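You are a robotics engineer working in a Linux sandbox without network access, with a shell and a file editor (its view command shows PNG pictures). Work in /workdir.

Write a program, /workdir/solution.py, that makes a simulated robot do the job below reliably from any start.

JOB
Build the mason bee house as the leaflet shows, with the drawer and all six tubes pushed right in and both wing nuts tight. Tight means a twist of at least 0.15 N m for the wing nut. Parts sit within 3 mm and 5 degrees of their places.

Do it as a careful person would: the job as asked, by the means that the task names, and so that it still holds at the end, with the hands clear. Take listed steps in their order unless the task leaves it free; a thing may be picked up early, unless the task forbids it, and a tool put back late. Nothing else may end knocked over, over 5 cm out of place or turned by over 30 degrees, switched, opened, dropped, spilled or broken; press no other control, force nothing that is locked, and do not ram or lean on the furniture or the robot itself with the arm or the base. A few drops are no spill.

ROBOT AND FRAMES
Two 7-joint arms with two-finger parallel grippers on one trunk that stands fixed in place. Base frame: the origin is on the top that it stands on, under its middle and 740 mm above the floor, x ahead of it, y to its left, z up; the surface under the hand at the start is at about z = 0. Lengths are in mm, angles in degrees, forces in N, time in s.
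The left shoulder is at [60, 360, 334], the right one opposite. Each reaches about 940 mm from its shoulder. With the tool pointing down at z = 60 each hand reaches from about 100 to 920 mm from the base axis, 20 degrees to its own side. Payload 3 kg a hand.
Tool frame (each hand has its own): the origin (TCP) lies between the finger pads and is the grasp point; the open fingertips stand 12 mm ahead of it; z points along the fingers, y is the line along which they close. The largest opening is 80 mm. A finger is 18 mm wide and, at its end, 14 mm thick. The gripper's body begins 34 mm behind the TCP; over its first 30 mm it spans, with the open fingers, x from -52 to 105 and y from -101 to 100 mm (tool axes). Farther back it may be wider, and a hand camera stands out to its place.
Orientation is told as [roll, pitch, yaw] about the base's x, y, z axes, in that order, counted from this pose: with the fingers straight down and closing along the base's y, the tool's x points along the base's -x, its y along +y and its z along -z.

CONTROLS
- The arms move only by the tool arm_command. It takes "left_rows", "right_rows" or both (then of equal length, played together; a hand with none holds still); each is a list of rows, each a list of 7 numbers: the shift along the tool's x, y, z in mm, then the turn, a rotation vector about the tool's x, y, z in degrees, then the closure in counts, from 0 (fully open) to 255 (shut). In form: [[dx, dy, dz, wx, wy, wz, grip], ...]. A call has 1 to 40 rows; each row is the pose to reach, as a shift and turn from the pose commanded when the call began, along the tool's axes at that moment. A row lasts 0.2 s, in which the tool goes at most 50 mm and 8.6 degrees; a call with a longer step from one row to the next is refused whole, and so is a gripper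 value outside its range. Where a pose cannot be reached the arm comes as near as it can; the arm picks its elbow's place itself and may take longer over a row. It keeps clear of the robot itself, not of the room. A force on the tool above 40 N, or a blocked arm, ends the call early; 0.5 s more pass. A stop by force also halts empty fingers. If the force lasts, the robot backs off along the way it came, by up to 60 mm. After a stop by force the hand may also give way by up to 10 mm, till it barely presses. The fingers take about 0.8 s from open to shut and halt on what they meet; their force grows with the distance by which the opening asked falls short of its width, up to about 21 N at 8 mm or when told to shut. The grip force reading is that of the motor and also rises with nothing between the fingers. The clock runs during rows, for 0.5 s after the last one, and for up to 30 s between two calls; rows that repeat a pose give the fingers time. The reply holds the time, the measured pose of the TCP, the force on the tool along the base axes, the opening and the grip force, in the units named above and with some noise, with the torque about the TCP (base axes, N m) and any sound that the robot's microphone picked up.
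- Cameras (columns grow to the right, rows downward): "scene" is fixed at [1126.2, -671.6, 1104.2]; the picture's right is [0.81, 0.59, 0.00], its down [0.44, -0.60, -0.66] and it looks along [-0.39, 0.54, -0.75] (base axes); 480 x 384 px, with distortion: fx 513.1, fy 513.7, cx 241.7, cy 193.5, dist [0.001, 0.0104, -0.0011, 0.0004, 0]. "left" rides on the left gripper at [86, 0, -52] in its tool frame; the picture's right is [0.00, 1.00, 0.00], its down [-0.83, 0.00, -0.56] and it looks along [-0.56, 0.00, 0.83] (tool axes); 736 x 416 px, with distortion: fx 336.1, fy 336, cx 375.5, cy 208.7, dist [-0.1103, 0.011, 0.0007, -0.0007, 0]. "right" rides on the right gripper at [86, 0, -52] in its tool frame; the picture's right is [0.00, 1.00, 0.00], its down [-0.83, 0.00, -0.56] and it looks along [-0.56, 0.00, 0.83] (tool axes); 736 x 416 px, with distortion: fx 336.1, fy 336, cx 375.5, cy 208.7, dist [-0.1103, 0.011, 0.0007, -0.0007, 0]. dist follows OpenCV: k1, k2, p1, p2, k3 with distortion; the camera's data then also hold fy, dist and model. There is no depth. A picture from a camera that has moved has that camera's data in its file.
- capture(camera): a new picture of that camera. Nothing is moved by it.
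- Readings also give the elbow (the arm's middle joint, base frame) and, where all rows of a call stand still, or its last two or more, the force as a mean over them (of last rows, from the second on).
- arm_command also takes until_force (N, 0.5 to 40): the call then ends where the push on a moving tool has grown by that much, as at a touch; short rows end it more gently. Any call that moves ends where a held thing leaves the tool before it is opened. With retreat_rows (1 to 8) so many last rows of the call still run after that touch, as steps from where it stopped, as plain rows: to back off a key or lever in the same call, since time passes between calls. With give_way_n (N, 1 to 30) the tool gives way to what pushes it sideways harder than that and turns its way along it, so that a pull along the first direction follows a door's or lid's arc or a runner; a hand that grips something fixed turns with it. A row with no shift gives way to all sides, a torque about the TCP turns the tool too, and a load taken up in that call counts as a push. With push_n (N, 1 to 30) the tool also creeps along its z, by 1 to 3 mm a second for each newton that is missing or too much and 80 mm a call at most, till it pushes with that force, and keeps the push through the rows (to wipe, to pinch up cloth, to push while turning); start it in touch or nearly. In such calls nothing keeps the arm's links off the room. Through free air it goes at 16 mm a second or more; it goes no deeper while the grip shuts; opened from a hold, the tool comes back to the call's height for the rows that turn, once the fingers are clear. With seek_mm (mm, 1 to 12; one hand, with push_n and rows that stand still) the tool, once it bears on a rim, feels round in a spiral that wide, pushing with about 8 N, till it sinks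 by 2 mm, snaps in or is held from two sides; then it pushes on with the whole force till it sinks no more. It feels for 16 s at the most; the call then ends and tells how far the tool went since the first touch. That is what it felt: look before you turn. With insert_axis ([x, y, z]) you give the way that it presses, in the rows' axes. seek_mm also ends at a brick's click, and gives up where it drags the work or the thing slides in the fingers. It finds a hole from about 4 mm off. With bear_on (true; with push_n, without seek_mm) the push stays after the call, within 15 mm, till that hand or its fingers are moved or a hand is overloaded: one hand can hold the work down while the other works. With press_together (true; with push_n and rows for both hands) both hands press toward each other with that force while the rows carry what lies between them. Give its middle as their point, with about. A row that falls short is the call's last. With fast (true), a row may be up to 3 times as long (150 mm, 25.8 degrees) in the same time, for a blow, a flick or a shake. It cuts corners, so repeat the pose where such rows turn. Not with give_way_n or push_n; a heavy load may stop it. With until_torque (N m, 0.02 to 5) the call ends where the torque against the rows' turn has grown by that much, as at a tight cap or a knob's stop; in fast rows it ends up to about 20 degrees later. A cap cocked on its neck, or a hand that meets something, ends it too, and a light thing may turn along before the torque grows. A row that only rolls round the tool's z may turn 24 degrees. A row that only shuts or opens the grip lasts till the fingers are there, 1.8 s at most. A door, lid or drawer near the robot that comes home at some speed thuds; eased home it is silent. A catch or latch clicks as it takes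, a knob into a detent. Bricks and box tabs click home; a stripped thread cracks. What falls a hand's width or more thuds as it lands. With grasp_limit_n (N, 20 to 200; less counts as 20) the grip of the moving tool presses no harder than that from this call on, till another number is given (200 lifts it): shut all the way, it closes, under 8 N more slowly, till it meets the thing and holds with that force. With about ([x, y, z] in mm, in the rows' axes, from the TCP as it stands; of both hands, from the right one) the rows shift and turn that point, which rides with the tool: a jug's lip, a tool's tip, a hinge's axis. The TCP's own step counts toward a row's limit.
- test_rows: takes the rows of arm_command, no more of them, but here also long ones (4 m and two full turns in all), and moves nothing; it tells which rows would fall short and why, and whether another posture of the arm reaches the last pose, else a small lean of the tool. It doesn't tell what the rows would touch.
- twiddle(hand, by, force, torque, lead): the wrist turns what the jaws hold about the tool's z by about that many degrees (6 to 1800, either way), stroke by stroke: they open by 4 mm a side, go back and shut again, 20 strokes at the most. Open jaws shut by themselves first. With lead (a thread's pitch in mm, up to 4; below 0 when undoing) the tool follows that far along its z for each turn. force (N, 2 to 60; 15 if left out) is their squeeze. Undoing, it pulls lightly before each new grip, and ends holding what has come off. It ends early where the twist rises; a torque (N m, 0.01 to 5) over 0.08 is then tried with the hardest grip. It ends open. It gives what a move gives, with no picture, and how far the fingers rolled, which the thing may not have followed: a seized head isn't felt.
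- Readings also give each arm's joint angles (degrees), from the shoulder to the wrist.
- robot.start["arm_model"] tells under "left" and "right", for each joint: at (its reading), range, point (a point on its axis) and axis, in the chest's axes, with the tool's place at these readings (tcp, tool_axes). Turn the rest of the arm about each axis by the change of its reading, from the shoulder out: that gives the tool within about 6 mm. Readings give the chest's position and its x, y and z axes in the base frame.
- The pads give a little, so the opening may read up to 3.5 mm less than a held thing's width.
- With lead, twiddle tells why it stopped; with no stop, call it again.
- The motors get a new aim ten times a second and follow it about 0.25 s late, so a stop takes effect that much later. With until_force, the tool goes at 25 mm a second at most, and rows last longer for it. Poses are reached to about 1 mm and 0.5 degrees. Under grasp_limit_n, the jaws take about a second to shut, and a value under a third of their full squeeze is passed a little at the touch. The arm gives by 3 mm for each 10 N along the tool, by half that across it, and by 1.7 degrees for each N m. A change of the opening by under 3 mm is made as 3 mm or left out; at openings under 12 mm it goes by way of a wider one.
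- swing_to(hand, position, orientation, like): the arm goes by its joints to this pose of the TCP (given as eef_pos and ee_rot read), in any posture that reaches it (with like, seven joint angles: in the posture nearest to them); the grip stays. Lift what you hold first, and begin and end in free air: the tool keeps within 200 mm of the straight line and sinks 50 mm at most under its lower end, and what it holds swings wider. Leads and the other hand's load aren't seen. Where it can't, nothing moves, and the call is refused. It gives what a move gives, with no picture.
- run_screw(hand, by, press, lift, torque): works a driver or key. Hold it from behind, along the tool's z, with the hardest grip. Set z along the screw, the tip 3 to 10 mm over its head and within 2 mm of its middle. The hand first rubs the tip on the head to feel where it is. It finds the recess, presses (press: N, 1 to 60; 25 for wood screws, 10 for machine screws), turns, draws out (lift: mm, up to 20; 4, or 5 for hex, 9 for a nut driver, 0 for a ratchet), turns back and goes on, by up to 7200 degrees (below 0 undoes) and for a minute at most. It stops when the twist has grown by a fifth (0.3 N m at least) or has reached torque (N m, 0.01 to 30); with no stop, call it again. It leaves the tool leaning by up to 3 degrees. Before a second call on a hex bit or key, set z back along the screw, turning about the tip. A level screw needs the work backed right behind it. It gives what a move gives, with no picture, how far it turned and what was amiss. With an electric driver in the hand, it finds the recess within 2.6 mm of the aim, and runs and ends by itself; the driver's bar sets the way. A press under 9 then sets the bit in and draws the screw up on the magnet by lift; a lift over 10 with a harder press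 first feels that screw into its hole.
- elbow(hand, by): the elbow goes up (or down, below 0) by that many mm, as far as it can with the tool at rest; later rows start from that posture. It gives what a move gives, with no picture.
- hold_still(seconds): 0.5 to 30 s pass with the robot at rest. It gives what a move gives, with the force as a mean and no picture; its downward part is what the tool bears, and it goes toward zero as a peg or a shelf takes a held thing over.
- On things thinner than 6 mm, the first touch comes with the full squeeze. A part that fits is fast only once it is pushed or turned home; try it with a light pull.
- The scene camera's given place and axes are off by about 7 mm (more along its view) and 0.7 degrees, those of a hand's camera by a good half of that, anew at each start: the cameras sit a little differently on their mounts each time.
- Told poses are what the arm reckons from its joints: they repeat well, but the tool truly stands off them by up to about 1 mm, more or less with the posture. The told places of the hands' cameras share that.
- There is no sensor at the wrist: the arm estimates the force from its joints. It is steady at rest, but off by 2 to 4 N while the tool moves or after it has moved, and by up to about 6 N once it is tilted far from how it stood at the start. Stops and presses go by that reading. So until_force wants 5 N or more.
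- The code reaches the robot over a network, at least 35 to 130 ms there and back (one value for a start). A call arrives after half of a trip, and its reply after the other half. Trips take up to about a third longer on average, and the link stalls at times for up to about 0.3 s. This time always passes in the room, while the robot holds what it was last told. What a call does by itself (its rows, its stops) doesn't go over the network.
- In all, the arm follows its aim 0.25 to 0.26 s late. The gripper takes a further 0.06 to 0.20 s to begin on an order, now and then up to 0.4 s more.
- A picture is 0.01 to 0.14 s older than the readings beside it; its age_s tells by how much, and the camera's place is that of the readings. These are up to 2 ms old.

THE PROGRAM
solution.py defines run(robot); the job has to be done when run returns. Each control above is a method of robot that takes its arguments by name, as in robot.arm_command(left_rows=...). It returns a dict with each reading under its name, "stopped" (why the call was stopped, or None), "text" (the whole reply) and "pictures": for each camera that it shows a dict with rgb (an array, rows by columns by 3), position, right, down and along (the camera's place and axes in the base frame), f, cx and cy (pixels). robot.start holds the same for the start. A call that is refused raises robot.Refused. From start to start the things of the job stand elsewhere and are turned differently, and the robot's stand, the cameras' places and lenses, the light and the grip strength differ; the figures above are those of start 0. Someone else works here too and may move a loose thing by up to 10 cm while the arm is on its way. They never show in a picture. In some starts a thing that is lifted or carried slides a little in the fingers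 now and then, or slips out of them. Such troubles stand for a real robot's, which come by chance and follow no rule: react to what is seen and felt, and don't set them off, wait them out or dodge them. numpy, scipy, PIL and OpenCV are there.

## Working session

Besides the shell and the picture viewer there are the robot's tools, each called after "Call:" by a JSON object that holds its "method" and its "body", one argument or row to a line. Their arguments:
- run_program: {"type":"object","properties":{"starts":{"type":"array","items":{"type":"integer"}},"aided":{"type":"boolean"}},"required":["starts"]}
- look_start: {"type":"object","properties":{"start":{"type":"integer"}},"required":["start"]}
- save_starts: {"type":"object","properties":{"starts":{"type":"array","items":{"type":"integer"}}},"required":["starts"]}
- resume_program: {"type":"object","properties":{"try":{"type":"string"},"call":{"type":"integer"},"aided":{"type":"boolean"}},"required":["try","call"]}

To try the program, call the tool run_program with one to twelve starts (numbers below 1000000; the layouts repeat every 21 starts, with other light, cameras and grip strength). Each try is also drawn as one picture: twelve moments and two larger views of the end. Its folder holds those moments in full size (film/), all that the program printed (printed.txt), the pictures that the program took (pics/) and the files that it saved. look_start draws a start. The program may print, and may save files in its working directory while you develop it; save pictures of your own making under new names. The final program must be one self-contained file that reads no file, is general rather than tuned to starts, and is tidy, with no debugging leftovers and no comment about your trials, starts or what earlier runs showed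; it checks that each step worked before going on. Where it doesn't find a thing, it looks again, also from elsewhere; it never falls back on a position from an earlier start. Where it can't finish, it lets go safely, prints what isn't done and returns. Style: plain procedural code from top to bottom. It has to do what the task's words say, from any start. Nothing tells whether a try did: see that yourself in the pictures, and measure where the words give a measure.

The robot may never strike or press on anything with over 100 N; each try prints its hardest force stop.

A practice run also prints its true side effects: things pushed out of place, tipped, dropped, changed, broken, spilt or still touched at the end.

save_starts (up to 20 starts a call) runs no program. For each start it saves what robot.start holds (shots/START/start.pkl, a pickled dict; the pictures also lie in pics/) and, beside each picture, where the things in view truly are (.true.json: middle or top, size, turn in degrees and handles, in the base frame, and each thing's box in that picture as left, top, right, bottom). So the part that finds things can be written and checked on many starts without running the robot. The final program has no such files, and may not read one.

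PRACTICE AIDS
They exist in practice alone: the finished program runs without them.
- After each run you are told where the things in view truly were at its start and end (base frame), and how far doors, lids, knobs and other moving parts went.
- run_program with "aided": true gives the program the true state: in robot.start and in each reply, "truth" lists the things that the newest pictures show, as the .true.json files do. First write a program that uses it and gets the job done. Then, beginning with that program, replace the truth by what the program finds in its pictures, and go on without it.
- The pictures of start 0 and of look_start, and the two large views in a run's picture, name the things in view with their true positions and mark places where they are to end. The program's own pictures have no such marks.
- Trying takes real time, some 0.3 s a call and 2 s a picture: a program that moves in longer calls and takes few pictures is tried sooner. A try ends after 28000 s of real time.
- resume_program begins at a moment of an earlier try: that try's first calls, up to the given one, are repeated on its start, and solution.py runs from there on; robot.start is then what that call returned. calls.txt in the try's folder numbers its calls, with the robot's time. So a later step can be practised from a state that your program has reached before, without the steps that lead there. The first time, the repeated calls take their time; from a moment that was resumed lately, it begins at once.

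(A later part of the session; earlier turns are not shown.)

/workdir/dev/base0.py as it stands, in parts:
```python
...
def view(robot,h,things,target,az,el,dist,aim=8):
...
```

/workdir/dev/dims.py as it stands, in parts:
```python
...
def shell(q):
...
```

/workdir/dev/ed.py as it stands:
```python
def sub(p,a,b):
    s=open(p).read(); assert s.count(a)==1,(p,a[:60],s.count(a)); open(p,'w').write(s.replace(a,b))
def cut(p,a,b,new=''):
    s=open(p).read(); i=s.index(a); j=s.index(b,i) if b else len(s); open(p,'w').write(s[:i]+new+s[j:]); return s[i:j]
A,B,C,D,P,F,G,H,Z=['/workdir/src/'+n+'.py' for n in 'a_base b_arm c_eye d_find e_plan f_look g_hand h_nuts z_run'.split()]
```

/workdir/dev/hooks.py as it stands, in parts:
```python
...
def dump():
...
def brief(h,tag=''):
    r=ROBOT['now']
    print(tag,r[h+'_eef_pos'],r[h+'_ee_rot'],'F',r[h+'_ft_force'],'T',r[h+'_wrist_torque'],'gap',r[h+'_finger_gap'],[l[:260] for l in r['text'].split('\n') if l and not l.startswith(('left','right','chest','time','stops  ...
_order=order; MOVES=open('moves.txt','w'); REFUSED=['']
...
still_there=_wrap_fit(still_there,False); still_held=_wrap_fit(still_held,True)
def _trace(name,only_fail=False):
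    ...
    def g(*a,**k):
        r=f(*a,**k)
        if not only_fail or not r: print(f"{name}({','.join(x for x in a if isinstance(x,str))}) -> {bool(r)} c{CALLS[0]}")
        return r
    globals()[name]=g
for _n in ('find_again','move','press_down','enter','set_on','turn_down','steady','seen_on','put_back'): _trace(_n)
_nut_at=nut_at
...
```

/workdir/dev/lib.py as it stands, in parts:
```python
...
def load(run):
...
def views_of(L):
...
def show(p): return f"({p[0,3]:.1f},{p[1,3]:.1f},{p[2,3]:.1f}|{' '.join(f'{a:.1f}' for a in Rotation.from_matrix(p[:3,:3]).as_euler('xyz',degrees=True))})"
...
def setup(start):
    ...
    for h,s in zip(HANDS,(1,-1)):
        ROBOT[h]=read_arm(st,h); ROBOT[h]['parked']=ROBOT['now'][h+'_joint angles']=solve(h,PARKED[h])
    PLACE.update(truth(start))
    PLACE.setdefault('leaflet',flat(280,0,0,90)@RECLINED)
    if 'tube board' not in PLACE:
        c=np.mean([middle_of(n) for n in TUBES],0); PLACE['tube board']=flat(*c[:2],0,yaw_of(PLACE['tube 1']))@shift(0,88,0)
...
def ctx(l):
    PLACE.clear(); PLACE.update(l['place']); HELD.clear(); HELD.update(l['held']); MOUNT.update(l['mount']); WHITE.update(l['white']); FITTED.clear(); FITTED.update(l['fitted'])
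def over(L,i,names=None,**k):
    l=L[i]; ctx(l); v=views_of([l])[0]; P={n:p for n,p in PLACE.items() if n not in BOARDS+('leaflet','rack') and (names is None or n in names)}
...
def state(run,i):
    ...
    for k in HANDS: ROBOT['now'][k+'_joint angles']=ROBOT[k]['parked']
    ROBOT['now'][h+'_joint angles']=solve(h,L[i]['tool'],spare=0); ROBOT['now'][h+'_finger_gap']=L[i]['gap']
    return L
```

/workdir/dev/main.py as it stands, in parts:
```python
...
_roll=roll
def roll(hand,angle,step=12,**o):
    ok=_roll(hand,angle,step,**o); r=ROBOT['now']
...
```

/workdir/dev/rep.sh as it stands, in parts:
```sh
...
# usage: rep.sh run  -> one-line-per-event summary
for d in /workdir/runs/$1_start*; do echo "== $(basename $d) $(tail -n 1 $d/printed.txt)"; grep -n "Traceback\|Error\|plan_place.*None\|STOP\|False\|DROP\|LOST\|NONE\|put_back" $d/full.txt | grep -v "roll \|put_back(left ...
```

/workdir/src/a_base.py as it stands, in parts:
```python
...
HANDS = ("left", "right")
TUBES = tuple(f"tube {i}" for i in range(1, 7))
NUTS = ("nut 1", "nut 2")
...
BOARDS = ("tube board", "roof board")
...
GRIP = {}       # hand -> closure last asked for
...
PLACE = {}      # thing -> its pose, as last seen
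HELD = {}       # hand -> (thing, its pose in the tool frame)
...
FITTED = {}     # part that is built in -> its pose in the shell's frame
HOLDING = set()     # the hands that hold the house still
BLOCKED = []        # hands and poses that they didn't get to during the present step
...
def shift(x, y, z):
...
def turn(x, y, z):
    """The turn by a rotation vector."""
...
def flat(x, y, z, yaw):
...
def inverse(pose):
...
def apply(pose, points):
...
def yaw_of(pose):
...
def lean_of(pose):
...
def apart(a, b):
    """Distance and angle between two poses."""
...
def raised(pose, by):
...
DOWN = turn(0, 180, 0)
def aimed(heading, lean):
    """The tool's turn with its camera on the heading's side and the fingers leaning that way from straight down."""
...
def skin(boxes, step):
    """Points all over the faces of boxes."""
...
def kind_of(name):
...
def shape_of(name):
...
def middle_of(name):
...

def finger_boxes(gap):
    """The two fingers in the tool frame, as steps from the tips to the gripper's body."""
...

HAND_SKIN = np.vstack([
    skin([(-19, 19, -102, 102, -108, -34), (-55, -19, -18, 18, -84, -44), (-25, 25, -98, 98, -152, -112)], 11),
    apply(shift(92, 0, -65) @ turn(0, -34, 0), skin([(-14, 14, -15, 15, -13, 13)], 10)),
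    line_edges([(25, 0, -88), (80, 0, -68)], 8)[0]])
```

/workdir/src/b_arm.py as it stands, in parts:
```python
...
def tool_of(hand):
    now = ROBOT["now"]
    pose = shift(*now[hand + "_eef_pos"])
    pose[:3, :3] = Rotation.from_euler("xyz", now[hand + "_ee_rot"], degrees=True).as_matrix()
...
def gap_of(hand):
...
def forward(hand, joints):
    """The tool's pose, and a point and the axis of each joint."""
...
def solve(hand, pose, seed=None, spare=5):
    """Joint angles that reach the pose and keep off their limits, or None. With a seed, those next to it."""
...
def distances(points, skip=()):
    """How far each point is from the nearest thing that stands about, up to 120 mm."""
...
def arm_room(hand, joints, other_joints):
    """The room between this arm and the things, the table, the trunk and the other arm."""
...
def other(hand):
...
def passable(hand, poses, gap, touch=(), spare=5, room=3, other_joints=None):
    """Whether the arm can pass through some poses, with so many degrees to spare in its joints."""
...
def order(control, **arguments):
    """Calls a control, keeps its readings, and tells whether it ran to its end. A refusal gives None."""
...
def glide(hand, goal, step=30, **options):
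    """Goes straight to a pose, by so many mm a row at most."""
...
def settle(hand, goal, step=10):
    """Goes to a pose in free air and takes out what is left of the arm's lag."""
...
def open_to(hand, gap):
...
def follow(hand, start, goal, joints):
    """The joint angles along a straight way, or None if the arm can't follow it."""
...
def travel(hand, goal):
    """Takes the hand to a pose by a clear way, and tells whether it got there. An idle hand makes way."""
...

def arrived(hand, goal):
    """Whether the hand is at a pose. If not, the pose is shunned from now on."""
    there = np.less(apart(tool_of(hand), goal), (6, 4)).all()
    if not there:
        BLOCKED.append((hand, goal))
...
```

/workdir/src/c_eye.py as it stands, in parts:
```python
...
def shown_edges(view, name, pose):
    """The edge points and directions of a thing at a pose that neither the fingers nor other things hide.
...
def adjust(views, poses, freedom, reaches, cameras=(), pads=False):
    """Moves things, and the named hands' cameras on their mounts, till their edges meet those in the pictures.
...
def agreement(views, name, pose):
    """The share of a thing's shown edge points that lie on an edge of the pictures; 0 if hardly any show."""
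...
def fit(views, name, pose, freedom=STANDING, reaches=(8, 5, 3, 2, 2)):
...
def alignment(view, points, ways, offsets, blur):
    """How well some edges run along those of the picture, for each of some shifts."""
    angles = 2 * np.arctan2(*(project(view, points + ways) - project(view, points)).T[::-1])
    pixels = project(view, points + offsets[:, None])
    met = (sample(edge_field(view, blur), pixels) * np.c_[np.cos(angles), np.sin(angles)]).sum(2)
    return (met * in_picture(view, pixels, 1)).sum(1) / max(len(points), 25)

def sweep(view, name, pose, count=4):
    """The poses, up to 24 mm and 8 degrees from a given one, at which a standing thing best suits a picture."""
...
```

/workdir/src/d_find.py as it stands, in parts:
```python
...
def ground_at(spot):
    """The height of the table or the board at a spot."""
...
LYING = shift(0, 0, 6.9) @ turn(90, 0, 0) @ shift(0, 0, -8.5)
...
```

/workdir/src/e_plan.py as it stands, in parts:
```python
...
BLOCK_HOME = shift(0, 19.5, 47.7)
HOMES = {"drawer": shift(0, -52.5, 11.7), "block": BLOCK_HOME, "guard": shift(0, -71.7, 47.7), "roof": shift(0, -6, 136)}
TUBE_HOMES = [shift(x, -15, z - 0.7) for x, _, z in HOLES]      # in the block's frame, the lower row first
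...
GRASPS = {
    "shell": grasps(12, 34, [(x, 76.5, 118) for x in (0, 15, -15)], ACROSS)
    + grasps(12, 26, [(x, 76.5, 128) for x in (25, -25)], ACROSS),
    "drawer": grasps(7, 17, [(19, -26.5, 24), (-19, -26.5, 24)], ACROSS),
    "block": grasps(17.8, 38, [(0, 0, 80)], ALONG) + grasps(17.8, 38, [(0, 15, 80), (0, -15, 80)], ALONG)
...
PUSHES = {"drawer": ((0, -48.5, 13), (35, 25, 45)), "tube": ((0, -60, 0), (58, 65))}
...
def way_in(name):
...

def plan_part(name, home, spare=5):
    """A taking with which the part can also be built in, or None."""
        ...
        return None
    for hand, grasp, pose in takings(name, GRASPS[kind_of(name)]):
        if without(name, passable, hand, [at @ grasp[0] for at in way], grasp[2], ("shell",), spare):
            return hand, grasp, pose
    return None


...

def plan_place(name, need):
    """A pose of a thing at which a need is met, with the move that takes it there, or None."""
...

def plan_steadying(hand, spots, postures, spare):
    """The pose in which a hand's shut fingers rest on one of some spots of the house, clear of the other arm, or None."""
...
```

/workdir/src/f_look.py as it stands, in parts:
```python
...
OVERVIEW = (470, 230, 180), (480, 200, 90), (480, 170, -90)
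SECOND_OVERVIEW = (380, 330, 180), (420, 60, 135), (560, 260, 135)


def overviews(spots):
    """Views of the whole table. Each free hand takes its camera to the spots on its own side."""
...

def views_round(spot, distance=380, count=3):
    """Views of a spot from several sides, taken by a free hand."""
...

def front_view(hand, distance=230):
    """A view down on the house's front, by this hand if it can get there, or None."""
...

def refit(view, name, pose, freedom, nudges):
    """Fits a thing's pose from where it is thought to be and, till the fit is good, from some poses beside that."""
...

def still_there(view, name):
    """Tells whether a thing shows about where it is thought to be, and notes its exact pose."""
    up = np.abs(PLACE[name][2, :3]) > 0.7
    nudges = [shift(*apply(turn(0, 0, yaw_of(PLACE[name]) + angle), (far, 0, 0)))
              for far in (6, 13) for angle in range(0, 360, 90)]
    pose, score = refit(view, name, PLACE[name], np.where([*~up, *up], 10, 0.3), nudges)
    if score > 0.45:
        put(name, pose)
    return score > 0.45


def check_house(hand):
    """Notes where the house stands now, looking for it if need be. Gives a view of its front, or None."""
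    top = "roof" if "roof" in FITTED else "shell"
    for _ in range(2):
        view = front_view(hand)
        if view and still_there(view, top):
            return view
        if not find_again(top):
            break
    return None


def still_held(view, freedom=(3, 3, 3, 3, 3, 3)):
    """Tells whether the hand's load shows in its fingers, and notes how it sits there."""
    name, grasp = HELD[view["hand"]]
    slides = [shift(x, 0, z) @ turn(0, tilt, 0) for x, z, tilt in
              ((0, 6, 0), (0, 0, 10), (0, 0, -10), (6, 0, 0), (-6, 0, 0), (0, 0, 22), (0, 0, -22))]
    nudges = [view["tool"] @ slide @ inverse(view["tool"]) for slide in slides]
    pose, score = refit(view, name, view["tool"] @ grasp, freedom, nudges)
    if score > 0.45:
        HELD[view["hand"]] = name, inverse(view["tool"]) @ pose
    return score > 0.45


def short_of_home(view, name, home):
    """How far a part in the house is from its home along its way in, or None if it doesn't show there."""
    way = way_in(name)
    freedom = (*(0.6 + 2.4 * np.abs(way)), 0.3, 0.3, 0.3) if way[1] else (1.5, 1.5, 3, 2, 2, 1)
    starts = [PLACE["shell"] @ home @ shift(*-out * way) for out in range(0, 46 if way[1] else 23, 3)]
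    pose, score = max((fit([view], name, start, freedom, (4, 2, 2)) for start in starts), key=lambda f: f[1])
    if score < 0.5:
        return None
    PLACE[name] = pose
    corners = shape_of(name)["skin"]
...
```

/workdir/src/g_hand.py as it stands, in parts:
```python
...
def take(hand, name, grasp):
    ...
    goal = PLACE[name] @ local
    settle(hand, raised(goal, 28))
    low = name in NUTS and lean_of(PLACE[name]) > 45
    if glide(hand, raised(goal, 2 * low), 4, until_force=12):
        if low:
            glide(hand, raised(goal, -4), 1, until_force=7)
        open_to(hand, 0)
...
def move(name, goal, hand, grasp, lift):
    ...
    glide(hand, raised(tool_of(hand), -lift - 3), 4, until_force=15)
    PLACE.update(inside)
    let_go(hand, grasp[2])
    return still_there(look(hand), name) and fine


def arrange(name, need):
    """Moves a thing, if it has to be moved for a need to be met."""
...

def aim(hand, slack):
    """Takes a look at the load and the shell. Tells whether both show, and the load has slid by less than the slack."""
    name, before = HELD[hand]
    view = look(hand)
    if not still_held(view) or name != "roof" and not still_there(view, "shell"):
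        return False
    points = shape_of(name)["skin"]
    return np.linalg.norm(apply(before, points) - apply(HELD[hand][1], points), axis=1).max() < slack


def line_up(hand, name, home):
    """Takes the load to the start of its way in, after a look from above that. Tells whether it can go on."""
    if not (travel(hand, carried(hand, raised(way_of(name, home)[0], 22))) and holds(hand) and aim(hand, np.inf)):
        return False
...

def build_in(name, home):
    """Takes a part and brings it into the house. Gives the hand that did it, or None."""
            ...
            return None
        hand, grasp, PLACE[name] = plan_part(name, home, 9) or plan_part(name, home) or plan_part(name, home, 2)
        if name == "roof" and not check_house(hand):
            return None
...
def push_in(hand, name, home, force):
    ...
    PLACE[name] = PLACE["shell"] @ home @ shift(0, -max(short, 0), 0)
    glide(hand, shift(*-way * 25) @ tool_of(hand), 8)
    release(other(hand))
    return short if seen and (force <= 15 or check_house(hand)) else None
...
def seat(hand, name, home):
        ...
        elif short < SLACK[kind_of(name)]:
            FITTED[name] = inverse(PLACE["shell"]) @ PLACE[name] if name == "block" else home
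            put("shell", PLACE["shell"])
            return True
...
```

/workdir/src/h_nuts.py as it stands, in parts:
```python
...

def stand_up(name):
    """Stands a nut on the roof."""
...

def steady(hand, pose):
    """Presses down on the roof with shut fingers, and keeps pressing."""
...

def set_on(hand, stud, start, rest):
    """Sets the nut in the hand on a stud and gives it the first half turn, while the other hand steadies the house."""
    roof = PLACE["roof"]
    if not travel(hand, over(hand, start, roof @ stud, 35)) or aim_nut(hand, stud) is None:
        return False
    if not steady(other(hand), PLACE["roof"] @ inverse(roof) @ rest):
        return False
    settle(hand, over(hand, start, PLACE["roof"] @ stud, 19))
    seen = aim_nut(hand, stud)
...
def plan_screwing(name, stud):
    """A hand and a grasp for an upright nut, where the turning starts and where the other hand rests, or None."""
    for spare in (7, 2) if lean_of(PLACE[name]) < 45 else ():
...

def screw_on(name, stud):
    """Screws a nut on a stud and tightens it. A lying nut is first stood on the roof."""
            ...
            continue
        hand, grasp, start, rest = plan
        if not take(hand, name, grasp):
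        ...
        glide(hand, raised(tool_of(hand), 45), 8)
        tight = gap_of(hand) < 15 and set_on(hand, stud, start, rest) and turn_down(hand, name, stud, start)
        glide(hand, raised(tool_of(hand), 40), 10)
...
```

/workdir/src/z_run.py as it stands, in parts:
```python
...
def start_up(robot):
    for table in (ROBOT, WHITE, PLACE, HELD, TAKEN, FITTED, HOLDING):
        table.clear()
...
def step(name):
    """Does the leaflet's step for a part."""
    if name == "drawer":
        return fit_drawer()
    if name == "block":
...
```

```bash
cd /workdir; cat > /tmp/e3.py <<'E'
exec(open('/workdir/dev/ed.py').read())
sub(C,'''    """How well some edges run along those of the picture, for each of some shifts."""
''','''    """How well some edges run along those of the picture, for each of some shifts."""
    if len(points) < 25:
        return np.zeros(len(offsets))
''')
sub(C,'''.sum(1) / max(len(points), 25)''','''.mean(1)''')
cut(F,'def refit(','def check_house','''def still_there(view, name):
    """Tells whether a thing shows about where it is thought to be, and notes its exact pose."""
    before = PLACE[name]
    up = np.abs(before[2, :3]) > 0.7
    freedom = np.where([*~up, *up], 10, 0.3)

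    def rated(start, reaches):
        pose = adjust([view], {name: start}, freedom, reaches)[name]
        score = alignment(view, *shown_edges(view, name, pose), np.zeros((1, 3)), 0.7)[0]
        return score - 0.006 * apart(before, pose)[0], pose

    score, pose = rated(before, (5, 3, 2, 2) if name in NUTS else (12, 8, 5, 3, 2, 2))
    if name not in NUTS and (score < 0.62 or apart(before, pose)[0] > 3):
        fits = [rated(start, (5, 3, 2, 2)) for start in sweep(view, name, before)]
        score, pose = max([(score, pose), *fits], key=lambda entry: entry[0])
    if score < 0.3 or agreement([view], name, pose) < 0.45:
        return False
    put(name, levelled(name, pose, 8 * (before[2, 3] > 4)) if name == "shell" else pose)
    return True


''')
cut(F,'def still_held(','def short_of_home','''def still_held(view, freedom=(3, 3, 3, 3, 3, 3)):
    """Tells whether the hand's load shows in its fingers, and notes how it sits there.

    A tube's far end is out of sight, so the tube is taken to be pitched as before unless it has clearly drooped.
    """
    name, grasp = HELD[view["hand"]]
    fits = []
    for x, z, tilt in SLIDES[:1] if name in NUTS else SLIDES:
        start = view["tool"] @ shift(x, 0, z) @ turn(0, tilt, 0) @ grasp
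        fits.append(fit([view], name, start, freedom, (5, 3, 2, 2) if name in NUTS else (12, 8, 5, 3, 2, 2)))
        if fits[-1][1] > 0.75:
            break
    pose, score = max(fits, key=lambda entry: entry[1])
    if name in TUBES and abs(apply(inverse(view["tool"] @ grasp) @ pose, (0, 60, 0))[2]) < 3.2:
        pose = fit([view], name, view["tool"] @ grasp, (3, 3, 0.01, 0.01, 3, 3), (5, 3, 2, 2))[0]
    if score > 0.45:
        HELD[view["hand"]] = name, inverse(view["tool"]) @ pose
    return score > 0.45


''')
sub(F,'''SECOND_OVERVIEW = (380, 330, 180), (420, 60, 135), (560, 260, 135)
''','''SECOND_OVERVIEW = (380, 330, 180), (420, 60, 135), (560, 260, 135)
# how a load may have slid: along the tool's x and z, and turned about its y
SLIDES = (0, 0, 0), (0, 6, 0), (0, 0, 10), (0, 0, -10), (6, 0, 0), (-6, 0, 0), (0, 0, 22), (0, 0, -22)
''')
sub(A,'''def finger_boxes(gap):''','''def levelled(name, pose, height):
    """A thing's pose made level at a height, with its middle left in place."""
    middle = shape_of(name)["middle"] * (1, 1, 0)
    return flat(*apply(pose, shape_of(name)["middle"])[:2], height, yaw_of(pose)) @ shift(*-middle)


def finger_boxes(gap):''')
E
python /tmp/e3.py; cat > dev/o_still.py <<'E'
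exec(open('/workdir/dev/lib.py').read())
import re,collections
st=collections.defaultdict(list)
for run in sys.argv[1:]:
    L=load(run); txt=open(f'/workdir/runs/{run}/full.txt').read()
    for i,n,lost,d,sc in re.findall(r'v(\d+) (shell|roof|block|drawer|guard|tube \d|nut \d) (LOST)?\(([^|]*)\|[^)]*\) ([\d.]+)',txt):
        i=int(i)
        if i>60 and '107' in run: continue
        ctx(L[i]); v=views_of([L[i]])[0]
        if n not in PLACE: continue
        b=PLACE[n].copy(); t=time.time(); ok=still_there(v,n); dt=time.time()-t
        o=alignment(v,*shown_edges(v,n,PLACE[n]),np.zeros((1,3)),0.7)[0]
        new=(inverse(b)@PLACE[n])[:3,3]; old=np.array(eval(d))
        if ok: st[kind_of(n)].append((o,dt))
        if ok==bool(lost) or np.linalg.norm((new-old)[:2])>1.5 or ok and o<0.42: print(run[-3:],i,n,'old',lost,d,sc,'new',ok,show(inverse(b)@PLACE[n]),'%.2f o%.2f'%(agreement([v],n,PLACE[n]),o),flush=True)
for k,a in st.items(): a=np.array(a); print(k,len(a),np.round(np.percentile(a[:,0],[0,10,50]),2),'%.2fs'%a[:,1].mean())
E
(python dev/o_still.py 039_start100 039_start101 039_start102 039_start103 > /tmp/o1.txt 2>&1 &  python dev/o_still.py 039_start104 039_start105 039_start107 038_start44 > /tmp/o2.txt 2>&1; wait); cat /tmp/o1.txt /tmp/o2.txt
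```

```text
100 17 shell old  15.0,-0.4,0.1 0.69 new True (-0.2,-0.1,0.2|-0.2 0.1 0.2) 0.67 o0.86
100 19 shell old LOST 0.0,0.0,0.0 0.33 new True (-5.4,4.1,0.1|0.1 0.0 3.9) 0.71 o0.70
101 62 tube 6 old  0.1,0.1,-0.0 0.79 new True (0.0,2.8,-0.1|-0.0 -0.0 0.0) 0.75 o0.76
101 79 nut 2 old  1.4,-0.0,0.0 0.50 new False (0.0,0.0,0.0|0.0 0.0 0.0) 0.45 o0.22
101 83 nut 2 old  0.1,-0.0,0.2 0.51 new True (0.1,-0.0,0.2|-0.0 0.8 -0.0) 0.51 o0.37
101 84 nut 2 old  -0.0,-0.0,0.8 0.48 new True (-0.0,-0.0,0.8|-0.0 3.5 -0.1) 0.48 o0.34
103 45 shell old  0.4,0.3,0.1 0.67 new True (0.4,0.9,1.2|-0.2 -0.1 -0.1) 0.54 o0.40
103 57 tube 4 old  0.0,4.3,-0.1 0.71 new True (0.1,1.8,-0.1|0.1 -0.0 0.3) 0.69 o0.68
103 70 shell old  -0.6,5.3,0.2 0.72 new True (1.0,5.6,0.7|-0.1 -0.1 1.5) 0.62 o0.59
103 77 guard old  9.3,1.4,0.0 0.79 new True (-1.2,0.3,-0.0|0.1 -0.1 -0.2) 0.69 o0.88
drawer 8 [0.84 0.85 0.87] 0.06s
shell 104 [0.4  0.56 0.73] 0.23s
block 7 [0.82 0.86 0.89] 0.05s
tube 24 [0.68 0.7  0.81] 0.05s
guard 2 [0.84 0.85 0.86] 0.05s
nut 20 [0.34 0.43 0.61] 0.04s
roof 23 [0.68 0.74 0.81] 0.05s
104 13 shell old  -0.2,-0.2,0.0 0.85 new True (-0.1,0.0,-1.0|0.2 0.1 0.0) 0.20 o0.40
104 78 nut 2 old  -0.9,-0.0,-1.4 0.54 new False (0.0,0.0,0.0|0.0 0.0 0.0) 0.19 o-0.13
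107 13 shell old  3.9,1.6,-0.0 0.83 new True (-2.5,1.3,-0.4|-0.3 0.3 -0.6) 0.66 o0.63
107 30 tube 1 old  -0.1,4.4,-0.1 0.72 new True (-0.4,0.6,-0.1|0.0 -0.0 0.6) 0.66 o0.61
107 37 tube 2 old  -0.4,5.6,-0.1 0.76 new True (-0.4,-0.2,-0.1|0.0 0.0 0.2) 0.80 o0.64
107 54 shell old  -6.4,9.6,0.2 0.47 new True (13.4,-12.9,0.0|0.3 0.1 -6.2) 0.64 o0.59
107 55 shell old  -0.5,6.5,0.1 0.49 new False (0.0,0.0,0.0|0.0 0.0 0.0) 0.32 o0.06
107 57 shell old  1.2,15.1,0.0 0.48 new False (0.0,0.0,0.0|0.0 0.0 0.0) 0.29 o0.06
107 59 shell old  -1.3,6.3,0.1 0.46 new False (0.0,0.0,0.0|0.0 0.0 0.0) 0.32 o0.10
107 60 shell old  1.7,13.2,-0.0 0.46 new False (0.0,0.0,0.0|0.0 0.0 0.0) 0.36 o0.10
t44 35 tube 2 old  -0.2,-1.5,0.1 0.84 new True (-0.3,0.2,-0.2|-0.1 -0.0 -0.2) 0.72 o0.88
t44 85 nut 1 old  0.4,-0.0,0.3 0.59 new True (0.4,-0.0,0.3|-0.0 0.7 -0.1) 0.59 o0.38
drawer 8 [0.84 0.84 0.86] 0.06s
shell 132 [0.4  0.58 0.72] 0.18s
block 4 [0.85 0.86 0.87] 0.06s
tube 33 [0.61 0.66 0.82] 0.06s
guard 2 [0.87 0.88 0.9 ] 0.06s
nut 6 [0.38 0.41 0.47] 0.04s
roof 1 [0.86 0.86 0.86] 0.05s
```

```bash
cd /workdir; cat > /tmp/e4.py <<'E'
exec(open('/workdir/dev/ed.py').read())
sub(F,'''    before = PLACE[name]
    up =''','''    before = levelled(name) if name == "shell" else PLACE[name]
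    up =''')
sub(F,'''    if score < 0.3 or agreement([view], name, pose) < 0.45:
        return False
    put(name, levelled(name, pose, 8 * (before[2, 3] > 4)) if name == "shell" else pose)
''','''    if score < 0.27 or agreement([view], name, pose) < 0.45:
        return False
    put(name, pose)
''')
cut(A,'def levelled(','def finger_boxes','''def levelled(name):
    """A thing's pose, made level on the table or a board, with its middle left in place."""
    x, y, _ = shape_of(name)["middle"]
    return flat(*middle_of(name)[:2], 8 * (PLACE[name][2, 3] > 4), yaw_of(PLACE[name])) @ shift(-x, -y, 0)


''')
sub(P,'''def plan_part(name, home, spare=5):''','''def plan_part(name, home, spare=5, hands=None):''')
sub(P,'''    for hand, grasp, pose in takings(name, GRASPS[kind_of(name)]):
        if without(name, passable, hand, [at @ grasp[0] for at in way], grasp[2], ("shell",), spare):
            return hand, grasp, pose
    return None
''','''    for hand, grasp, pose in takings(name, GRASPS[kind_of(name)], hands):
        if without(name, passable, hand, [at @ grasp[0] for at in way], grasp[2], ("shell",), spare):
            return hand, grasp, pose
    return None


def best_plan(name, home):
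    """As plan_part, by the nearer hand if it has some room to spare."""
    plans = (plan_part(name, home, spare, [hand]) for spares in ((9, 5), (2,)) for hand in hands_for(name) for spare in spares)
    return next(filter(None, plans), None)
''')
sub(G,'''    settle(hand, raised(goal, 28))
    low = name in NUTS and lean_of(PLACE[name]) > 45
    if glide(hand, raised(goal, 2 * low), 4, until_force=12):
''','''    settle(hand, raised(goal, 28))
    low = name in NUTS and lean_of(PLACE[name]) > 45
    glide(hand, raised(goal, 2 * low), 4, until_force=12)
    if arrived(hand, raised(goal, 2 * low), 2.5):
''')
sub(B,'''def arrived(hand, goal):
    """Whether the hand is at a pose. If not, the pose is shunned from now on."""
    there = np.less(apart(tool_of(hand), goal), (6, 4)).all()
''','''def arrived(hand, goal, slack=6):
    """Whether the hand is at a pose. If not, the pose is shunned for the rest of the step."""
    there = np.less(apart(tool_of(hand), goal), (slack, 4)).all()
''')
sub(G,'''    PLACE.update(inside)
    let_go(hand, grasp[2])
    return still_there(look(hand), name) and fine
''','''    PLACE.update(inside)
    let_go(hand, grasp[2])
    if fine:
        put(name, goal)
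    return still_there(look(hand), name) and fine
''')
cut(G,'def aim(','def line_up','''def aim(hand, slack):
    """Takes a look at the load and the shell. Tells whether both show, and the load has slid by less than the slack."""
    name, before = HELD[hand]
    view = look(hand)
    if not still_held(view) or name != "roof" and not still_there(view, "shell"):
        return False
    if name in TUBES:
        put("shell", levelled("shell"))
    points = shape_of(name)["skin"]
    return np.linalg.norm(apply(before, points) - apply(HELD[hand][1], points), axis=1).max() < slack


''')
sub(G,'''        hand, grasp, PLACE[name] = plan_part(name, home, 9) or plan_part(name, home) or plan_part(name, home, 2)
''','''        hand, grasp, PLACE[name] = best_plan(name, home)
''')
sub(G,'''    glide(hand, shift(*-way * 25) @ tool_of(hand), 8)
''','''    glide(hand, shift(*-way * 30) @ tool_of(hand), 8)
''')
sub(G,'''            FITTED[name] = inverse(PLACE["shell"]) @ PLACE[name] if name == "block" else home
''','''            seen = inverse(PLACE["shell"]) @ PLACE[name]
            FITTED[name] = flat(*seen[:2, 3], home[2, 3], yaw_of(seen)) if name == "block" else home
''')
sub(Z,'''    """Does the leaflet's step for a part."""
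''','''    """Does the leaflet's step for a part."""
    BLOCKED.clear()
''')
sub(Z,'TAKEN, FITTED, HOLDING):','TAKEN, FITTED, HOLDING, BLOCKED):')
# steadying: try one resting place after another
cut(P,'def plan_steadying','','''def steadyings(hand, stud, postures, spare):
    """The poses in which a hand's shut fingers rest on the roof, across from a stud and clear of the other arm."""
    for lean in (55, 42, 68):
        for y in (-72, 72):
            spot = PLACE["roof"] @ shift(-stud[0, 3], y, 10)
            for aside in (0, 30, -30, 60, -60):
                pose = spot @ aimed(np.degrees(np.arctan2(-y, stud[0, 3])) + aside, lean) @ shift(9, 0, -12)
                if all(passable(hand, [raised(pose, 25), pose], 0, ("roof", "shell"), spare, other_joints=joints)
                       for joints in postures):
                    yield pose


def plan_turning(stud, hand, spare=5):
    """The pose from which a hand can turn a nut by half a turn while the other steadies the house, and its postures."""
    for heading in range(0, 360, 20):
        start = PLACE["roof"] @ stud @ shift(0, 0, 17) @ aimed(heading, 0)
        sweep = [start @ turn(0, 0, angle) for angle in range(0, 181, 45)]
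        if passable(hand, [raised(start, 45)] + sweep, 42, NUTS, spare + 5):
            postures = follow(hand, start, sweep[2], solve(hand, start))
            postures = postures and postures + (follow(hand, sweep[2], sweep[4], postures[-1]) or [])
            if postures and next(steadyings(other(hand), stud, postures[::6], spare), None) is not None:
                return start, postures[::6]
    return None
''')
cut(H,'def steady(','def roll','''def steady(hand, stud, postures):
    """Presses down on the roof with shut fingers and keeps pressing, clear of the other arm's postures."""
    open_to(hand, 0)
    for pose in (pose for spare in (7, 2) for pose in steadyings(hand, stud, postures, spare)):
        if travel(hand, raised(pose, 25)):
            HOLDING.add(hand)
            glide(hand, raised(pose, 5), 10)
            glide(hand, raised(pose, -4), 1.5, until_force=6)
            order("arm_command", **{hand + "_rows": [[0, 0, 0, 0, 0, 0, GRIP[hand]]] * 8},
                  push_n=15, insert_axis=(-tool_of(hand)[2, :3]).tolist(), bear_on=True)
            return


''')
sub(H,'''def set_on(hand, stud, start, rest):''','''def set_on(hand, stud, start, postures):''')
sub(H,'''    roof = PLACE["roof"]
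    if not travel(hand, over(hand, start, roof @ stud, 35)) or aim_nut(hand, stud) is None:
        return False
    if not steady(other(hand), PLACE["roof"] @ inverse(roof) @ rest):
        return False
''','''    if not travel(hand, over(hand, start, PLACE["roof"] @ stud, 35)) or aim_nut(hand, stud) is None:
        return False
    steady(other(hand), stud, postures)
''')
sub(H,'''where the turning starts and where the other hand rests, or None."""''','''where the turning starts and the arm's postures in it, or None."""''')
sub(H,'hand, grasp, start, rest = plan','hand, grasp, start, postures = plan')
sub(H,'set_on(hand, stud, start, rest) and','set_on(hand, stud, start, postures) and')
sub(H,'''def screw_on(name, stud):''','''def screw_on(name, stud):''')
E
python /tmp/e4.py; cat > dev/mock.py <<'E'
"""Kinematic mock: python dev/mock.py EVENTS START...   (start = layout + 21*seed; EVENTS: letters m(over) s(lip) x(miss) or -)"""
import os; os.environ['OMP_NUM_THREADS']=os.environ['OPENBLAS_NUM_THREADS']='1'
exec(open('/workdir/dev/lib.py').read())
import traceback
cv2.setNumThreads(1)
EV=sys.argv[1]; V=os.environ.get('V')
TRUE={}; IN={}; TH={}; Q={}; GAP={}; S={}; NOTES=[]
def note(t):
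    if V: print('   ',S['calls'],t)
    if not NOTES or NOTES[-1]!=t: NOTES.append(t)
def sync():
    for n,l in IN.items(): TRUE[n]=TRUE['shell']@l
    for h,(n,g) in TH.items(): TRUE[n]=forward(h,Q[h])[0]@g
def readings(stop=None):
    r={'stopped':stop,'time_s':0}
    for h in HANDS:
        p=forward(h,Q[h])[0]
        r[h+'_eef_pos']=p[:3,3].tolist(); r[h+'_ee_rot']=Rotation.from_matrix((p@inverse(DOWN))[:3,:3]).as_euler('xyz',degrees=True).tolist()
        r[h+'_joint angles']=Q[h].tolist(); r[h+'_finger_gap']=GAP[h]; r[h+'_wrist_torque']=[0,0,0]
    return r
def watch(h):
    sync(); keep=dict(PLACE); PLACE.clear(); PLACE.update(TRUE)
    if h in TH:
        n=TH[h][0]; PLACE.pop(n)
        if n=='shell':
            for k in IN: PLACE.pop(k)
    t=forward(h,Q[h])[0]; who=S.get('doing')
    d=distances(apply(t,HAND_SKIN)).min()
    if d<1.5: note(f'!body {h} {who}')
    if arm_room(h,Q[h],Q[other(h)])<-14: note(f'!arm {h} {who}')
    if S.get('free'):
        if distances(apply(t,skin(finger_boxes(GAP[h]),10))).min()<0.3: note(f'!fingers {h} {who}')
        if h in TH and distances(apply(t@TH[h][1],shape_of(TH[h][0])['skin'])).min()<0.5: note(f'!load {h} {who}')
    PLACE.clear(); PLACE.update(keep)
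def free_spot(n,p):
    keep=dict(PLACE); PLACE.clear(); PLACE.update(TRUE); pts=apply(p,shape_of(n)['skin'])
    g=ground_at(pts); ok=g.min()==g.max() and distances(pts,(n,*BOARDS,*(IN if n=='shell' else ()))).min()>3 and np.abs(apply(inverse(TRUE['tube board']),pts)[:,1]+10).max()<175
    z=g.max(); PLACE.clear(); PLACE.update(keep); return ok,z
def drop(n,p,far,rng):
    for k in range(200):
        a=rng.uniform(0,6.3); r=rng.uniform(0,far+k/3); st=LYING if n in NUTS else shift(0,0,6.5) if n in TUBES else np.eye(4)
        q=flat(p[0,3]+r*np.cos(a),p[1,3]+r*np.sin(a),0,yaw_of(p)+rng.uniform(-25,25))@st
        ok,z=free_spot(n,q)
        if ok: TRUE[n]=raised(q,z); sync(); note(f'*{n} to {show(TRUE[n])}'); return True
def pushing(h):
    e=apply(inverse(TRUE['shell'])@forward(h,Q[h])[0],FINGER_EDGE[:3,3])
    for n in list(IN):
        if kind_of(n) in PUSHES:
            pt=apply(IN[n],PUSHES[kind_of(n)][0]); d=e[1]-pt[1]
            if np.hypot(*(e-pt)[[0,2]])<8 and 0<d<10:
                home=(HOMES['drawer'] if n=='drawer' else BLOCK_HOME@TUBE_HOMES[TUBES.index(n)])[1,3]-(11 if n==S['snug'] and not HOLDING else 0)
                go=np.clip(home-IN[n][1,3],0,d); IN[n]=shift(0,go,0)@IN[n]
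                k=(d-go)*(0.2 if HOLDING else 1.3)
                TRUE['shell']=TRUE['shell']@flat(0,k,0,k*e[0]/34*0.25)
                if HOLDING and d>go: return True
class Mock:
    class Refused(Exception): pass
    def event(s,h):
        S['calls']+=1; rng=S['rng']
        if 'm' in EV and S['calls']>45 and S.get('free') and rng.random()<0.008:
            n=rng.choice([n for n in ('shell','drawer','block','roof',*NUTS) if n not in IN and all(n!=k for k,_ in TH.values())] or ['shell'])
            if not HOLDING and (n!='shell' or not IN): drop(n,TRUE[n],100,rng)
        if 's' in EV and h in TH and TH[h][0] not in ('shell','guard') and S.get('free') and rng.random()<0.04:
            n,_=TH.pop(h); GAP[h]=0
            assert drop(n,TRUE[n],40,rng); return 'left the tool'
    def hold_still(s,seconds): S['calls']+=1; return readings()
    def swing_to(s,hand,position,orientation,like):
        p=shift(*position); p[:3,:3]=Rotation.from_euler('xyz',orientation,degrees=True).as_matrix(); p=p@DOWN
        b=solve(hand,p,np.array(like),0); a=Q[hand]
        if b is None: raise s.Refused()
        stops=np.linspace(a,b,int(np.abs(b-a).max()/4)+3); T=np.array([forward(hand,j)[0][:3,3] for j in stops])
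        u=T[-1]-T[0]; k=np.clip((T-T[0])@u/max(u@u,1e-9),0,1)
        if np.linalg.norm(T-T[0]-k[:,None]*u,axis=1).max()>200 or T[:,2].min()<min(T[0,2],T[-1,2])-50: note('refused'); raise s.Refused()
        for j in stops: Q[hand]=j; watch(hand)
        return readings(s.event(hand))
    def arm_command(s,left_rows=None,right_rows=None,about=None,**o):
        h='left' if left_rows else 'right'; base=forward(h,Q[h])[0]; last=np.eye(4)
        for r in left_rows or right_rows:
            st=shift(*r[:3])@turn(*r[3:6]); d,a=apart(last,st); last=st
            if d>50 or a>(24 if not np.any(np.round(r[:2]+r[3:5],6)) else 8.6): note(f'!row too long {d:.0f} {a:.0f}'); raise s.Refused()
            if d>0 or a>0:
                j=solve(h,base@st,Q[h],0)
                if j is None:
                    if 'until_force' not in o or S.get('doing')!='push_in': note(f'short {h} {S.get("doing")}')
                    break
                if 'until_force' in o and h in TH and S.get('doing') in('move','put_back') and apply(base@st@TH[h][1],shape_of(TH[h][0])['skin'])[:,2].min()<-1: return readings('force')
                if 'until_force' in o and S.get('doing')=='take' and (base@st)[2,3]<S['floor']: return readings('force')
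                Q[h]=j; watch(h)
                if GAP[h]==0 and 'until_force' in o and pushing(h): return readings('force')
            g=80*(1-r[6]/255)
            if r[6]==255 and GAP[h]>1 and h not in TH and S.get('target') and apart(TRUE[S['target'][0]],PLACE[S['target'][0]])[0]<4:
                n,w=S['target']; IN.pop(n,None); TRUE[n]=PLACE[n]; TH[h]=n,inverse(forward(h,Q[h])[0])@TRUE[n]; GAP[h]=w
            elif h in TH and r[6]<255:
                sync(); n,_=TH.pop(h); GAP[h]=g; l=inverse(TRUE['shell'])@TRUE[n]
                if n!='shell' and S.get('doing') not in ('put_back','move') and abs(l[0,3])<90 and abs(l[1,3])<110 and l[2,3]>9: IN[n]=l
            elif h not in TH: GAP[h]=g
        sync(); return readings(s.event(h))
def look(hand): S['calls']+=2; S['looks']+=1; return {'hand':hand,'tool':tool_of(hand),'gap':gap_of(hand)}
def noisy(p): r=S['rng'].normal(0,0.25,3); return shift(r[0],r[1],0)@p
def same(n):
    t=TRUE[n]
    if n in TUBES and n in PLACE and t[:3,1]@PLACE[n][:3,1]<0: TRUE[n]=t=t@turn(0,0,180)
    return t
def still_there(view,n):
    if n in TH.get('left',())[:1]+TH.get('right',())[:1]: return False
    d,a=apart(same(n),PLACE[n])
    if d<(5 if n in NUTS else 24) and a<9: put(n,noisy(TRUE[n])); return True
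    note(f'lost {n}'); return False
def still_held(view,freedom=None):
    h=view['hand']
    if h in TH: HELD[h]=TH[h]
    return h in TH
def find(views,n,centre,reach):
    if views and np.all(np.abs(apply(TRUE[n],shape_of(n)['middle'])[:2]-centre)<reach): put(n,noisy(TRUE[n])); return True
    return False
def nut_at(views,n,spot,reach,rises=(0,)):
    ok=np.abs(apply(TRUE[n],(0,0,8.5))[:2]-spot[:2]).max()<reach+2
    if ok: put(n,noisy(TRUE[n]))
    return ok
def nut_spots(views,centre,reach,count): return [np.r_[apply(TRUE[n],(0,0,8.5))[:2],8] for n in NUTS if n not in PLACE and np.all(np.abs(TRUE[n][:2,3]-centre)<reach)]
def candidates(views,n,*a): return [(TRUE[n],1)]
def adjust(views,poses,*a,**k): return dict(poses)
def fit(views,n,p,*a): return p,1
def table_tint(v): return 0
def short_of_home(view,n,home):
    PLACE[n]=TRUE[n]; return (TRUE['shell']@home)[:3,3]@(TRUE['shell'][:3,:3]@way_in(n))-TRUE[n][:3,3]@(TRUE['shell'][:3,:3]@way_in(n)) if n in IN else None
def stroke(hand,start):
    roll(hand,180); S['strokes']+=1
    if S['strokes']%3==0:
        for n in NUTS:
            if n in IN: IN[n][2,3]=146.5
        sync(); return True
def tag(name,**kw):
    f=globals()[name]
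    def g(*a,**k):
        old={x:S.get(x) for x in ('doing','free','target')}
        if name=='travel': S['free']=True
        else: S['doing']=name
        if name=='take': S['target']=a[1],a[2][1]; S['floor']=(PLACE[a[1]]@a[2][0])[2,3]-1
        if name=='enter' and 'x' in EV and S['rng'].random()<0.15:
            settle(a[0],carried(a[0],on_way(a[1],a[2],0))); TRUE['shell']=TRUE['shell']@flat(0,6*bool(way_in(a[1])[1]),0,S['rng'].normal(0,1.5)); sync(); aim(a[0],7); r=False; S.update(old); return r
        t=time.process_time(); r=f(*a,**k); t=time.process_time()-t; S.update(old)
        txt=f"{name}({','.join(x for x in a if isinstance(x,str))})"
        if name=='plan_place': note(f"{txt}{r and show(r[0]).replace('0.0 ','')}{'%.0fs'%t if t>8 else ''}")
        elif name in FAILS and (r is None or r is False): note(f"{txt} failed"+(f" in {old['doing']}" if name=='travel' else ''))
        elif V: print('     ',S['calls'],txt)
        return r
    globals()[name]=g
FAILS=('travel','take','move','line_up','enter','push_in','set_on','turn_down','check_house','find_again','arrange','build_in','seat')
for n in FAILS+('plan_place','put_back','steady','stand_up','back_up','release','let_go','front_view','views_round','overviews'): 
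    if n!='let_go': tag(n)
def trial(start):
    for t in (TRUE,IN,TH,S,NOTES): t.clear()
    rng=np.random.default_rng(start); setup(start%21); TRUE.update(PLACE); TRUE['stand']=TRUE['guard']
    if start>20:
        for n in ('shell','drawer','block',*NUTS):
            if n in TRUE: TRUE[n]=flat(*TRUE[n][:2,3]+rng.normal(0,0.7,2),0,rng.normal(0,0.5))@shift(*-TRUE[n][:2,3],0)@TRUE[n]
    if 'nut 2' not in TRUE: TRUE['nut 2']=(flat(356.5,-99.9,0,141)@LYING if start%21==1 else flat(520,-100,8,30)@LYING)
    st=pickle.load(open(f'/workdir/shots/{start%21}/start.pkl','rb'))
    S.update(calls=0,looks=0,strokes=0,rng=rng,snug=rng.choice(TUBES))
    for h in HANDS: Q[h]=np.array(st[h+'_joint angles']); GAP[h]=80
    m=Mock(); m.start={**st,**readings()}; t=time.process_time()
    _s=survey
    def sv():
        r=_s(); tb=[TRUE[n] for n in TUBES]
        for n in TUBES: TRUE[n]=min(tb,key=lambda p:apart(p,PLACE[n])[0])
        return r
    globals()['survey']=sv
    out=sys.stdout; import io; buf=io.StringIO()
    try:
        if not V: sys.stdout=buf
        run(m)
    except Exception: NOTES.append(traceback.format_exc()[-700:])
    finally: sys.stdout=out; globals()['survey']=_s
    print(f"{start}/{start%21} {buf.getvalue().strip()[:24]} c{S['calls']} {time.process_time()-t:.0f}s end{show(TRUE['shell']).replace('0.0 ','')} | "+'; '.join(NOTES[:14]),flush=True)
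    if len(FITTED)<12: pickle.dump((dict(PLACE),dict(FITTED),dict(TRUE)),open(f'/tmp/fail{start}.pkl','wb'))
for s in sys.argv[2:]: trial(int(s))
E
time python dev/mock.py - 17
```

```text
17/17  c561 51s end(518.7,80.5,-0.0|--0.0) | plan_place(shell)(518.6,59.2,0.0|-105.0); line_up(left,drawer) failed; plan_place(shell)(518.6,59.2,0.0|-0.0); !body right push_in; plan_place(nut 1)(498.1,-90.3,15.0|938.0); ame)])
  File "/workdir/src/h_nuts.py", line 162, in screw_on
    tight = gap_of(hand) < 15 and set_on(hand, stud, start, postures) and turn_down(hand, name, stud, start)
                                  ~~~~~~^^^^^^^^^^^^^^^^^^^^^^^^^^^^^
  File "/workdir/dev/mock.py", line 142, in g
    t=time.process_time(); r=f(*a,**k); t=time.process_time()-t; S.update(old)
                             ~^^^^^^^^
  File "/workdir/src/h_nuts.py", line 69, in set_on
    if not travel(hand, over(hand, start, PLACE["roof"] @ stud, 35)) or aim_nut(hand, stud) is None:
                        ~~~~^^^^^^^^^^^^^^^^^^^^^^^^^^^^^^^^^^^^^^^
TypeError: over() takes from 2 to 3 positional arguments but 4 were given

real	0m51.497s
user	0m51.387s
sys	0m0.076s
```

```bash
cd /workdir; sed -i 's/^def over(L,i/def overlay(L,i/' dev/lib.py; sed -i "s/show(r\[0\]).replace('0.0 ','')/xy(r[0])/; s/show(TRUE\['shell'\]).replace('0.0 ','')/xy(TRUE['shell'])/; s/to {show(TRUE\[n\])}/to {xy(TRUE[n])}/" dev/mock.py; sed -i 's/^def note(t):/def xy(p): return f"({p[0,3]:.0f},{p[1,3]:.0f},{yaw_of(p):.0f})"\ndef note(t):/' dev/mock.py; (python dev/mock.py - 0 1 2 3 4 5 6 7 8 9 10 > /tmp/m1.txt 2>&1 & python dev/mock.py - 11 12 13 14 15 16 17 18 19 20 > /tmp/m2.txt 2>&1 &) ; sleep 575; cat /tmp/m1.txt /tmp/m2.txt
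```

```text
0/0 The bee house is built. c698 64s end(535,32,2) | plan_place(shell)(535,10,-105); plan_place(shell)(535,10,-0); !body right push_in; plan_place(nut 1)(532,-140,38); plan_place(nut 2)(413,-157,114); take(right,nut 2) failed
1/1 The bee house is built. c675 48s end(547,95,2) | plan_place(shell)(547,77,-0); !body right push_in; plan_place(nut 1)(493,-90,50); plan_place(nut 2)(408,-124,141); !body right take
2/2 The bee house is built. c736 64s end(484,-53,2) | plan_place(shell)(485,-74,-0); !body right push_in; plan_place(nut 1)(481,-240,33); plan_place(nut 2)(413,-274,117)
3/3 The bee house is built. c669 57s end(475,81,15) | plan_place(shell)(481,59,15); !body right push_in; plan_place(nut 1)(511,-124,140); plan_place(nut 2)(409,-124,127)
4/4 The bee house is built. c645 45s end(519,76,-0) | plan_place(shell)(519,76,-0); !body right push_in; plan_place(roof)None; arrange(roof) failed; plan_place(shell)(519,76,-0); plan_place(nut 2)(447,-124,-154)
5/5 Not done: nut 2 c675 57s end(508,80,15) | plan_place(shell)(513,60,-105); plan_place(shell)(513,60,15); !body right push_in
6/6 The bee house is built. c657 63s end(487,-72,17) | plan_place(shell)(492,-90,15); !body right push_in; plan_place(nut 1)(506,-240,-27); plan_place(nut 2)(404,-291,137)
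7/7 The bee house is built. c732 50s end(470,-4,2) | plan_place(shell)(470,-24,-0); !body right push_in; plan_place(nut 1)(518,-190,62); plan_place(nut 2)(416,-241,-170); take(right,nut 1) failed; take(left,nut 1) failed; plan_place(nut 1)(518,-190,32)
8/8 The bee house is built. c637 38s end(513,-4,0) | plan_place(shell)(513,-24,-0); !body right push_in; refused
9/9 The bee house is built. c750 47s end(484,-23,-0) | plan_place(shell)(485,-23,-0); !body right push_in; plan_place(nut 1)(481,-173,-19); plan_place(nut 2)(430,-190,-61); plan_place(roof)None; arrange(roof) failed; plan_place(shell)(485,-23,-0); take(right,nut 2) failed; take(left,nut 2) failed; plan_place(nut 2)(430,-190,-31)
11/11 The bee house is built. c610 55s end(531,80,-2) | plan_place(drawer)(640,274,-90); plan_place(shell)(531,59,-75); plan_place(shell)(531,59,-0); !body right push_in
12/12 Not done: nut 1, nut 2 c648 58s end(462,60,15) | plan_place(shell)(462,77,-0); !body right push_in; plan_place(nut 1)(527,-90,58); plan_place(nut 2)(442,-124,-123); plan_place(roof)None; arrange(roof) failed; plan_place(shell)(462,60,15)
13/13 The bee house is built. c699 59s end(513,82,2) | plan_place(shell)(513,59,-0); !body right push_in; plan_place(nut 1)(527,-73,2); plan_place(nut 2)(425,-124,-170)
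14/14 The bee house is built. c674 53s end(480,78,13) | plan_place(shell)(484,59,105); plan_place(shell)(484,59,15); !body right push_in; plan_place(nut 1)(464,-107,-43)
15/15 The bee house is built. c721 62s end(458,-24,17) | plan_place(shell)(462,-57,90); plan_place(shell)(462,-40,15); !body right push_in; plan_place(nut 2)(408,-224,133)
16/16 The bee house is built. c640 66s end(474,-1,13) | plan_place(shell)(480,-23,15)13s; !body right push_in; plan_place(nut 1)(527,-190,55)
17/17 The bee house is built. c678 58s end(519,81,-0) | plan_place(shell)(519,59,-105); line_up(left,drawer) failed; plan_place(shell)(519,59,-0); !body right push_in; plan_place(nut 1)(498,-90,38)
18/18 The bee house is built. c673 39s end(414,-21,-13) | plan_place(shell)(409,-41,-15); !body right push_in; plan_place(nut 1)(289,-181,-172); refused; !arm left release
19/19 The bee house is built. c635 35s end(479,-19,13) | plan_place(shell)(485,-41,75); plan_place(shell)(485,-41,15); !body right push_in; plan_place(nut 2)(447,-241,87)
20/20 The bee house is built. c711 48s end(530,-20,2) | plan_place(shell)(530,-41,-0); !body right push_in; plan_place(nut 1)(510,-190,44); plan_place(nut 2)(425,-190,26); take(right,nut 1) failed; take(left,nut 1) failed; plan_place(nut 1)(510,-190,14)
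```

```bash
cd /workdir; tail -n 1 /tmp/m1.txt; cat > /tmp/t5.py <<'E'
exec(open('/workdir/dev/lib.py').read())
for s in (5,12):
    setup(s); P_,F_,T_=pickle.load(open(f'/tmp/fail{s}.pkl','rb')); PLACE.clear(); PLACE.update(P_); FITTED.update(F_)
    print(s,show(PLACE['shell']),[(n,show(PLACE[n])) for n in NUTS if n in PLACE])
    for stud in STUDS:
        print([(h,sp,bool(plan_turning(stud,h,sp))) for h in HANDS for sp in (7,2)])
    for n in NUTS:
        if n not in FITTED and n in PLACE: print(n,[h for h,_,_ in takings(n,hub_grasps(n))],plan_standing(n) is not None)
E
python /tmp/t5.py; V=1 python dev/mock.py - 20 | grep -B6 -A3 "take(right,nut 1) failed" | head -30
```

```text
9/9 The bee house is built. c750 47s end(484,-23,-0) | plan_place(shell)(485,-23,-0); !body right push_in; plan_place(nut 1)(481,-173,-19); plan_place(nut 2)(430,-190,-61); plan_place(roof)None; arrange(roof) failed; plan_place(shell)(485,-23,-0); take(right,nut 2) failed; take(left,nut 2) failed; plan_place(nut 2)(430,-190,-31)
5 (506.8,80.2,-1.0|-0.0 0.0 14.9) [('nut 1', '(442.6,57.0,145.0|-0.0 0.0 14.9)'), ('nut 2', '(430.9,-74.3,15.0|90.0 0.0 -18.0)')]
[('left', 7, True), ('left', 2, True), ('right', 7, True), ('right', 2, True)]
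[('left', 7, True), ('left', 2, True), ('right', 7, True), ('right', 2, True)]
nut 2 [] True
12 (462.5,58.9,0.0|-0.0 0.0 15.0) [('nut 1', '(527.0,-90.3,15.0|90.0 -0.0 58.0)'), ('nut 2', '(441.7,-123.5,15.0|90.0 -0.0 -123.0)')]
[('left', 7, True), ('left', 2, True), ('right', 7, True), ('right', 2, True)]
[('left', 7, False), ('left', 2, True), ('right', 7, False), ('right', 2, True)]
nut 1 [] True
nut 2 ['right', 'left'] False
      482 travel(right)
      487 travel(right)
      489 views_round()
      489 find_again(nut 1)
      489 arrange(nut 1)
      490 travel(right)
    490 take(right,nut 1) failed
      490 stand_up(nut 1)
      494 travel(right)
      499 travel(right)
--
      710 release(left)
      710 put_back(left)
      710 release(right)
      710 put_back(right)
      711 travel(right)
The bee house is built.
20/20  c711 47s end(530,-20,2) | plan_place(shell)(530,-41,-0); !body right push_in; plan_place(nut 1)(510,-190,44); plan_place(nut 2)(425,-190,26); take(right,nut 1) failed; take(left,nut 1) failed; plan_place(nut 1)(510,-190,14)
```

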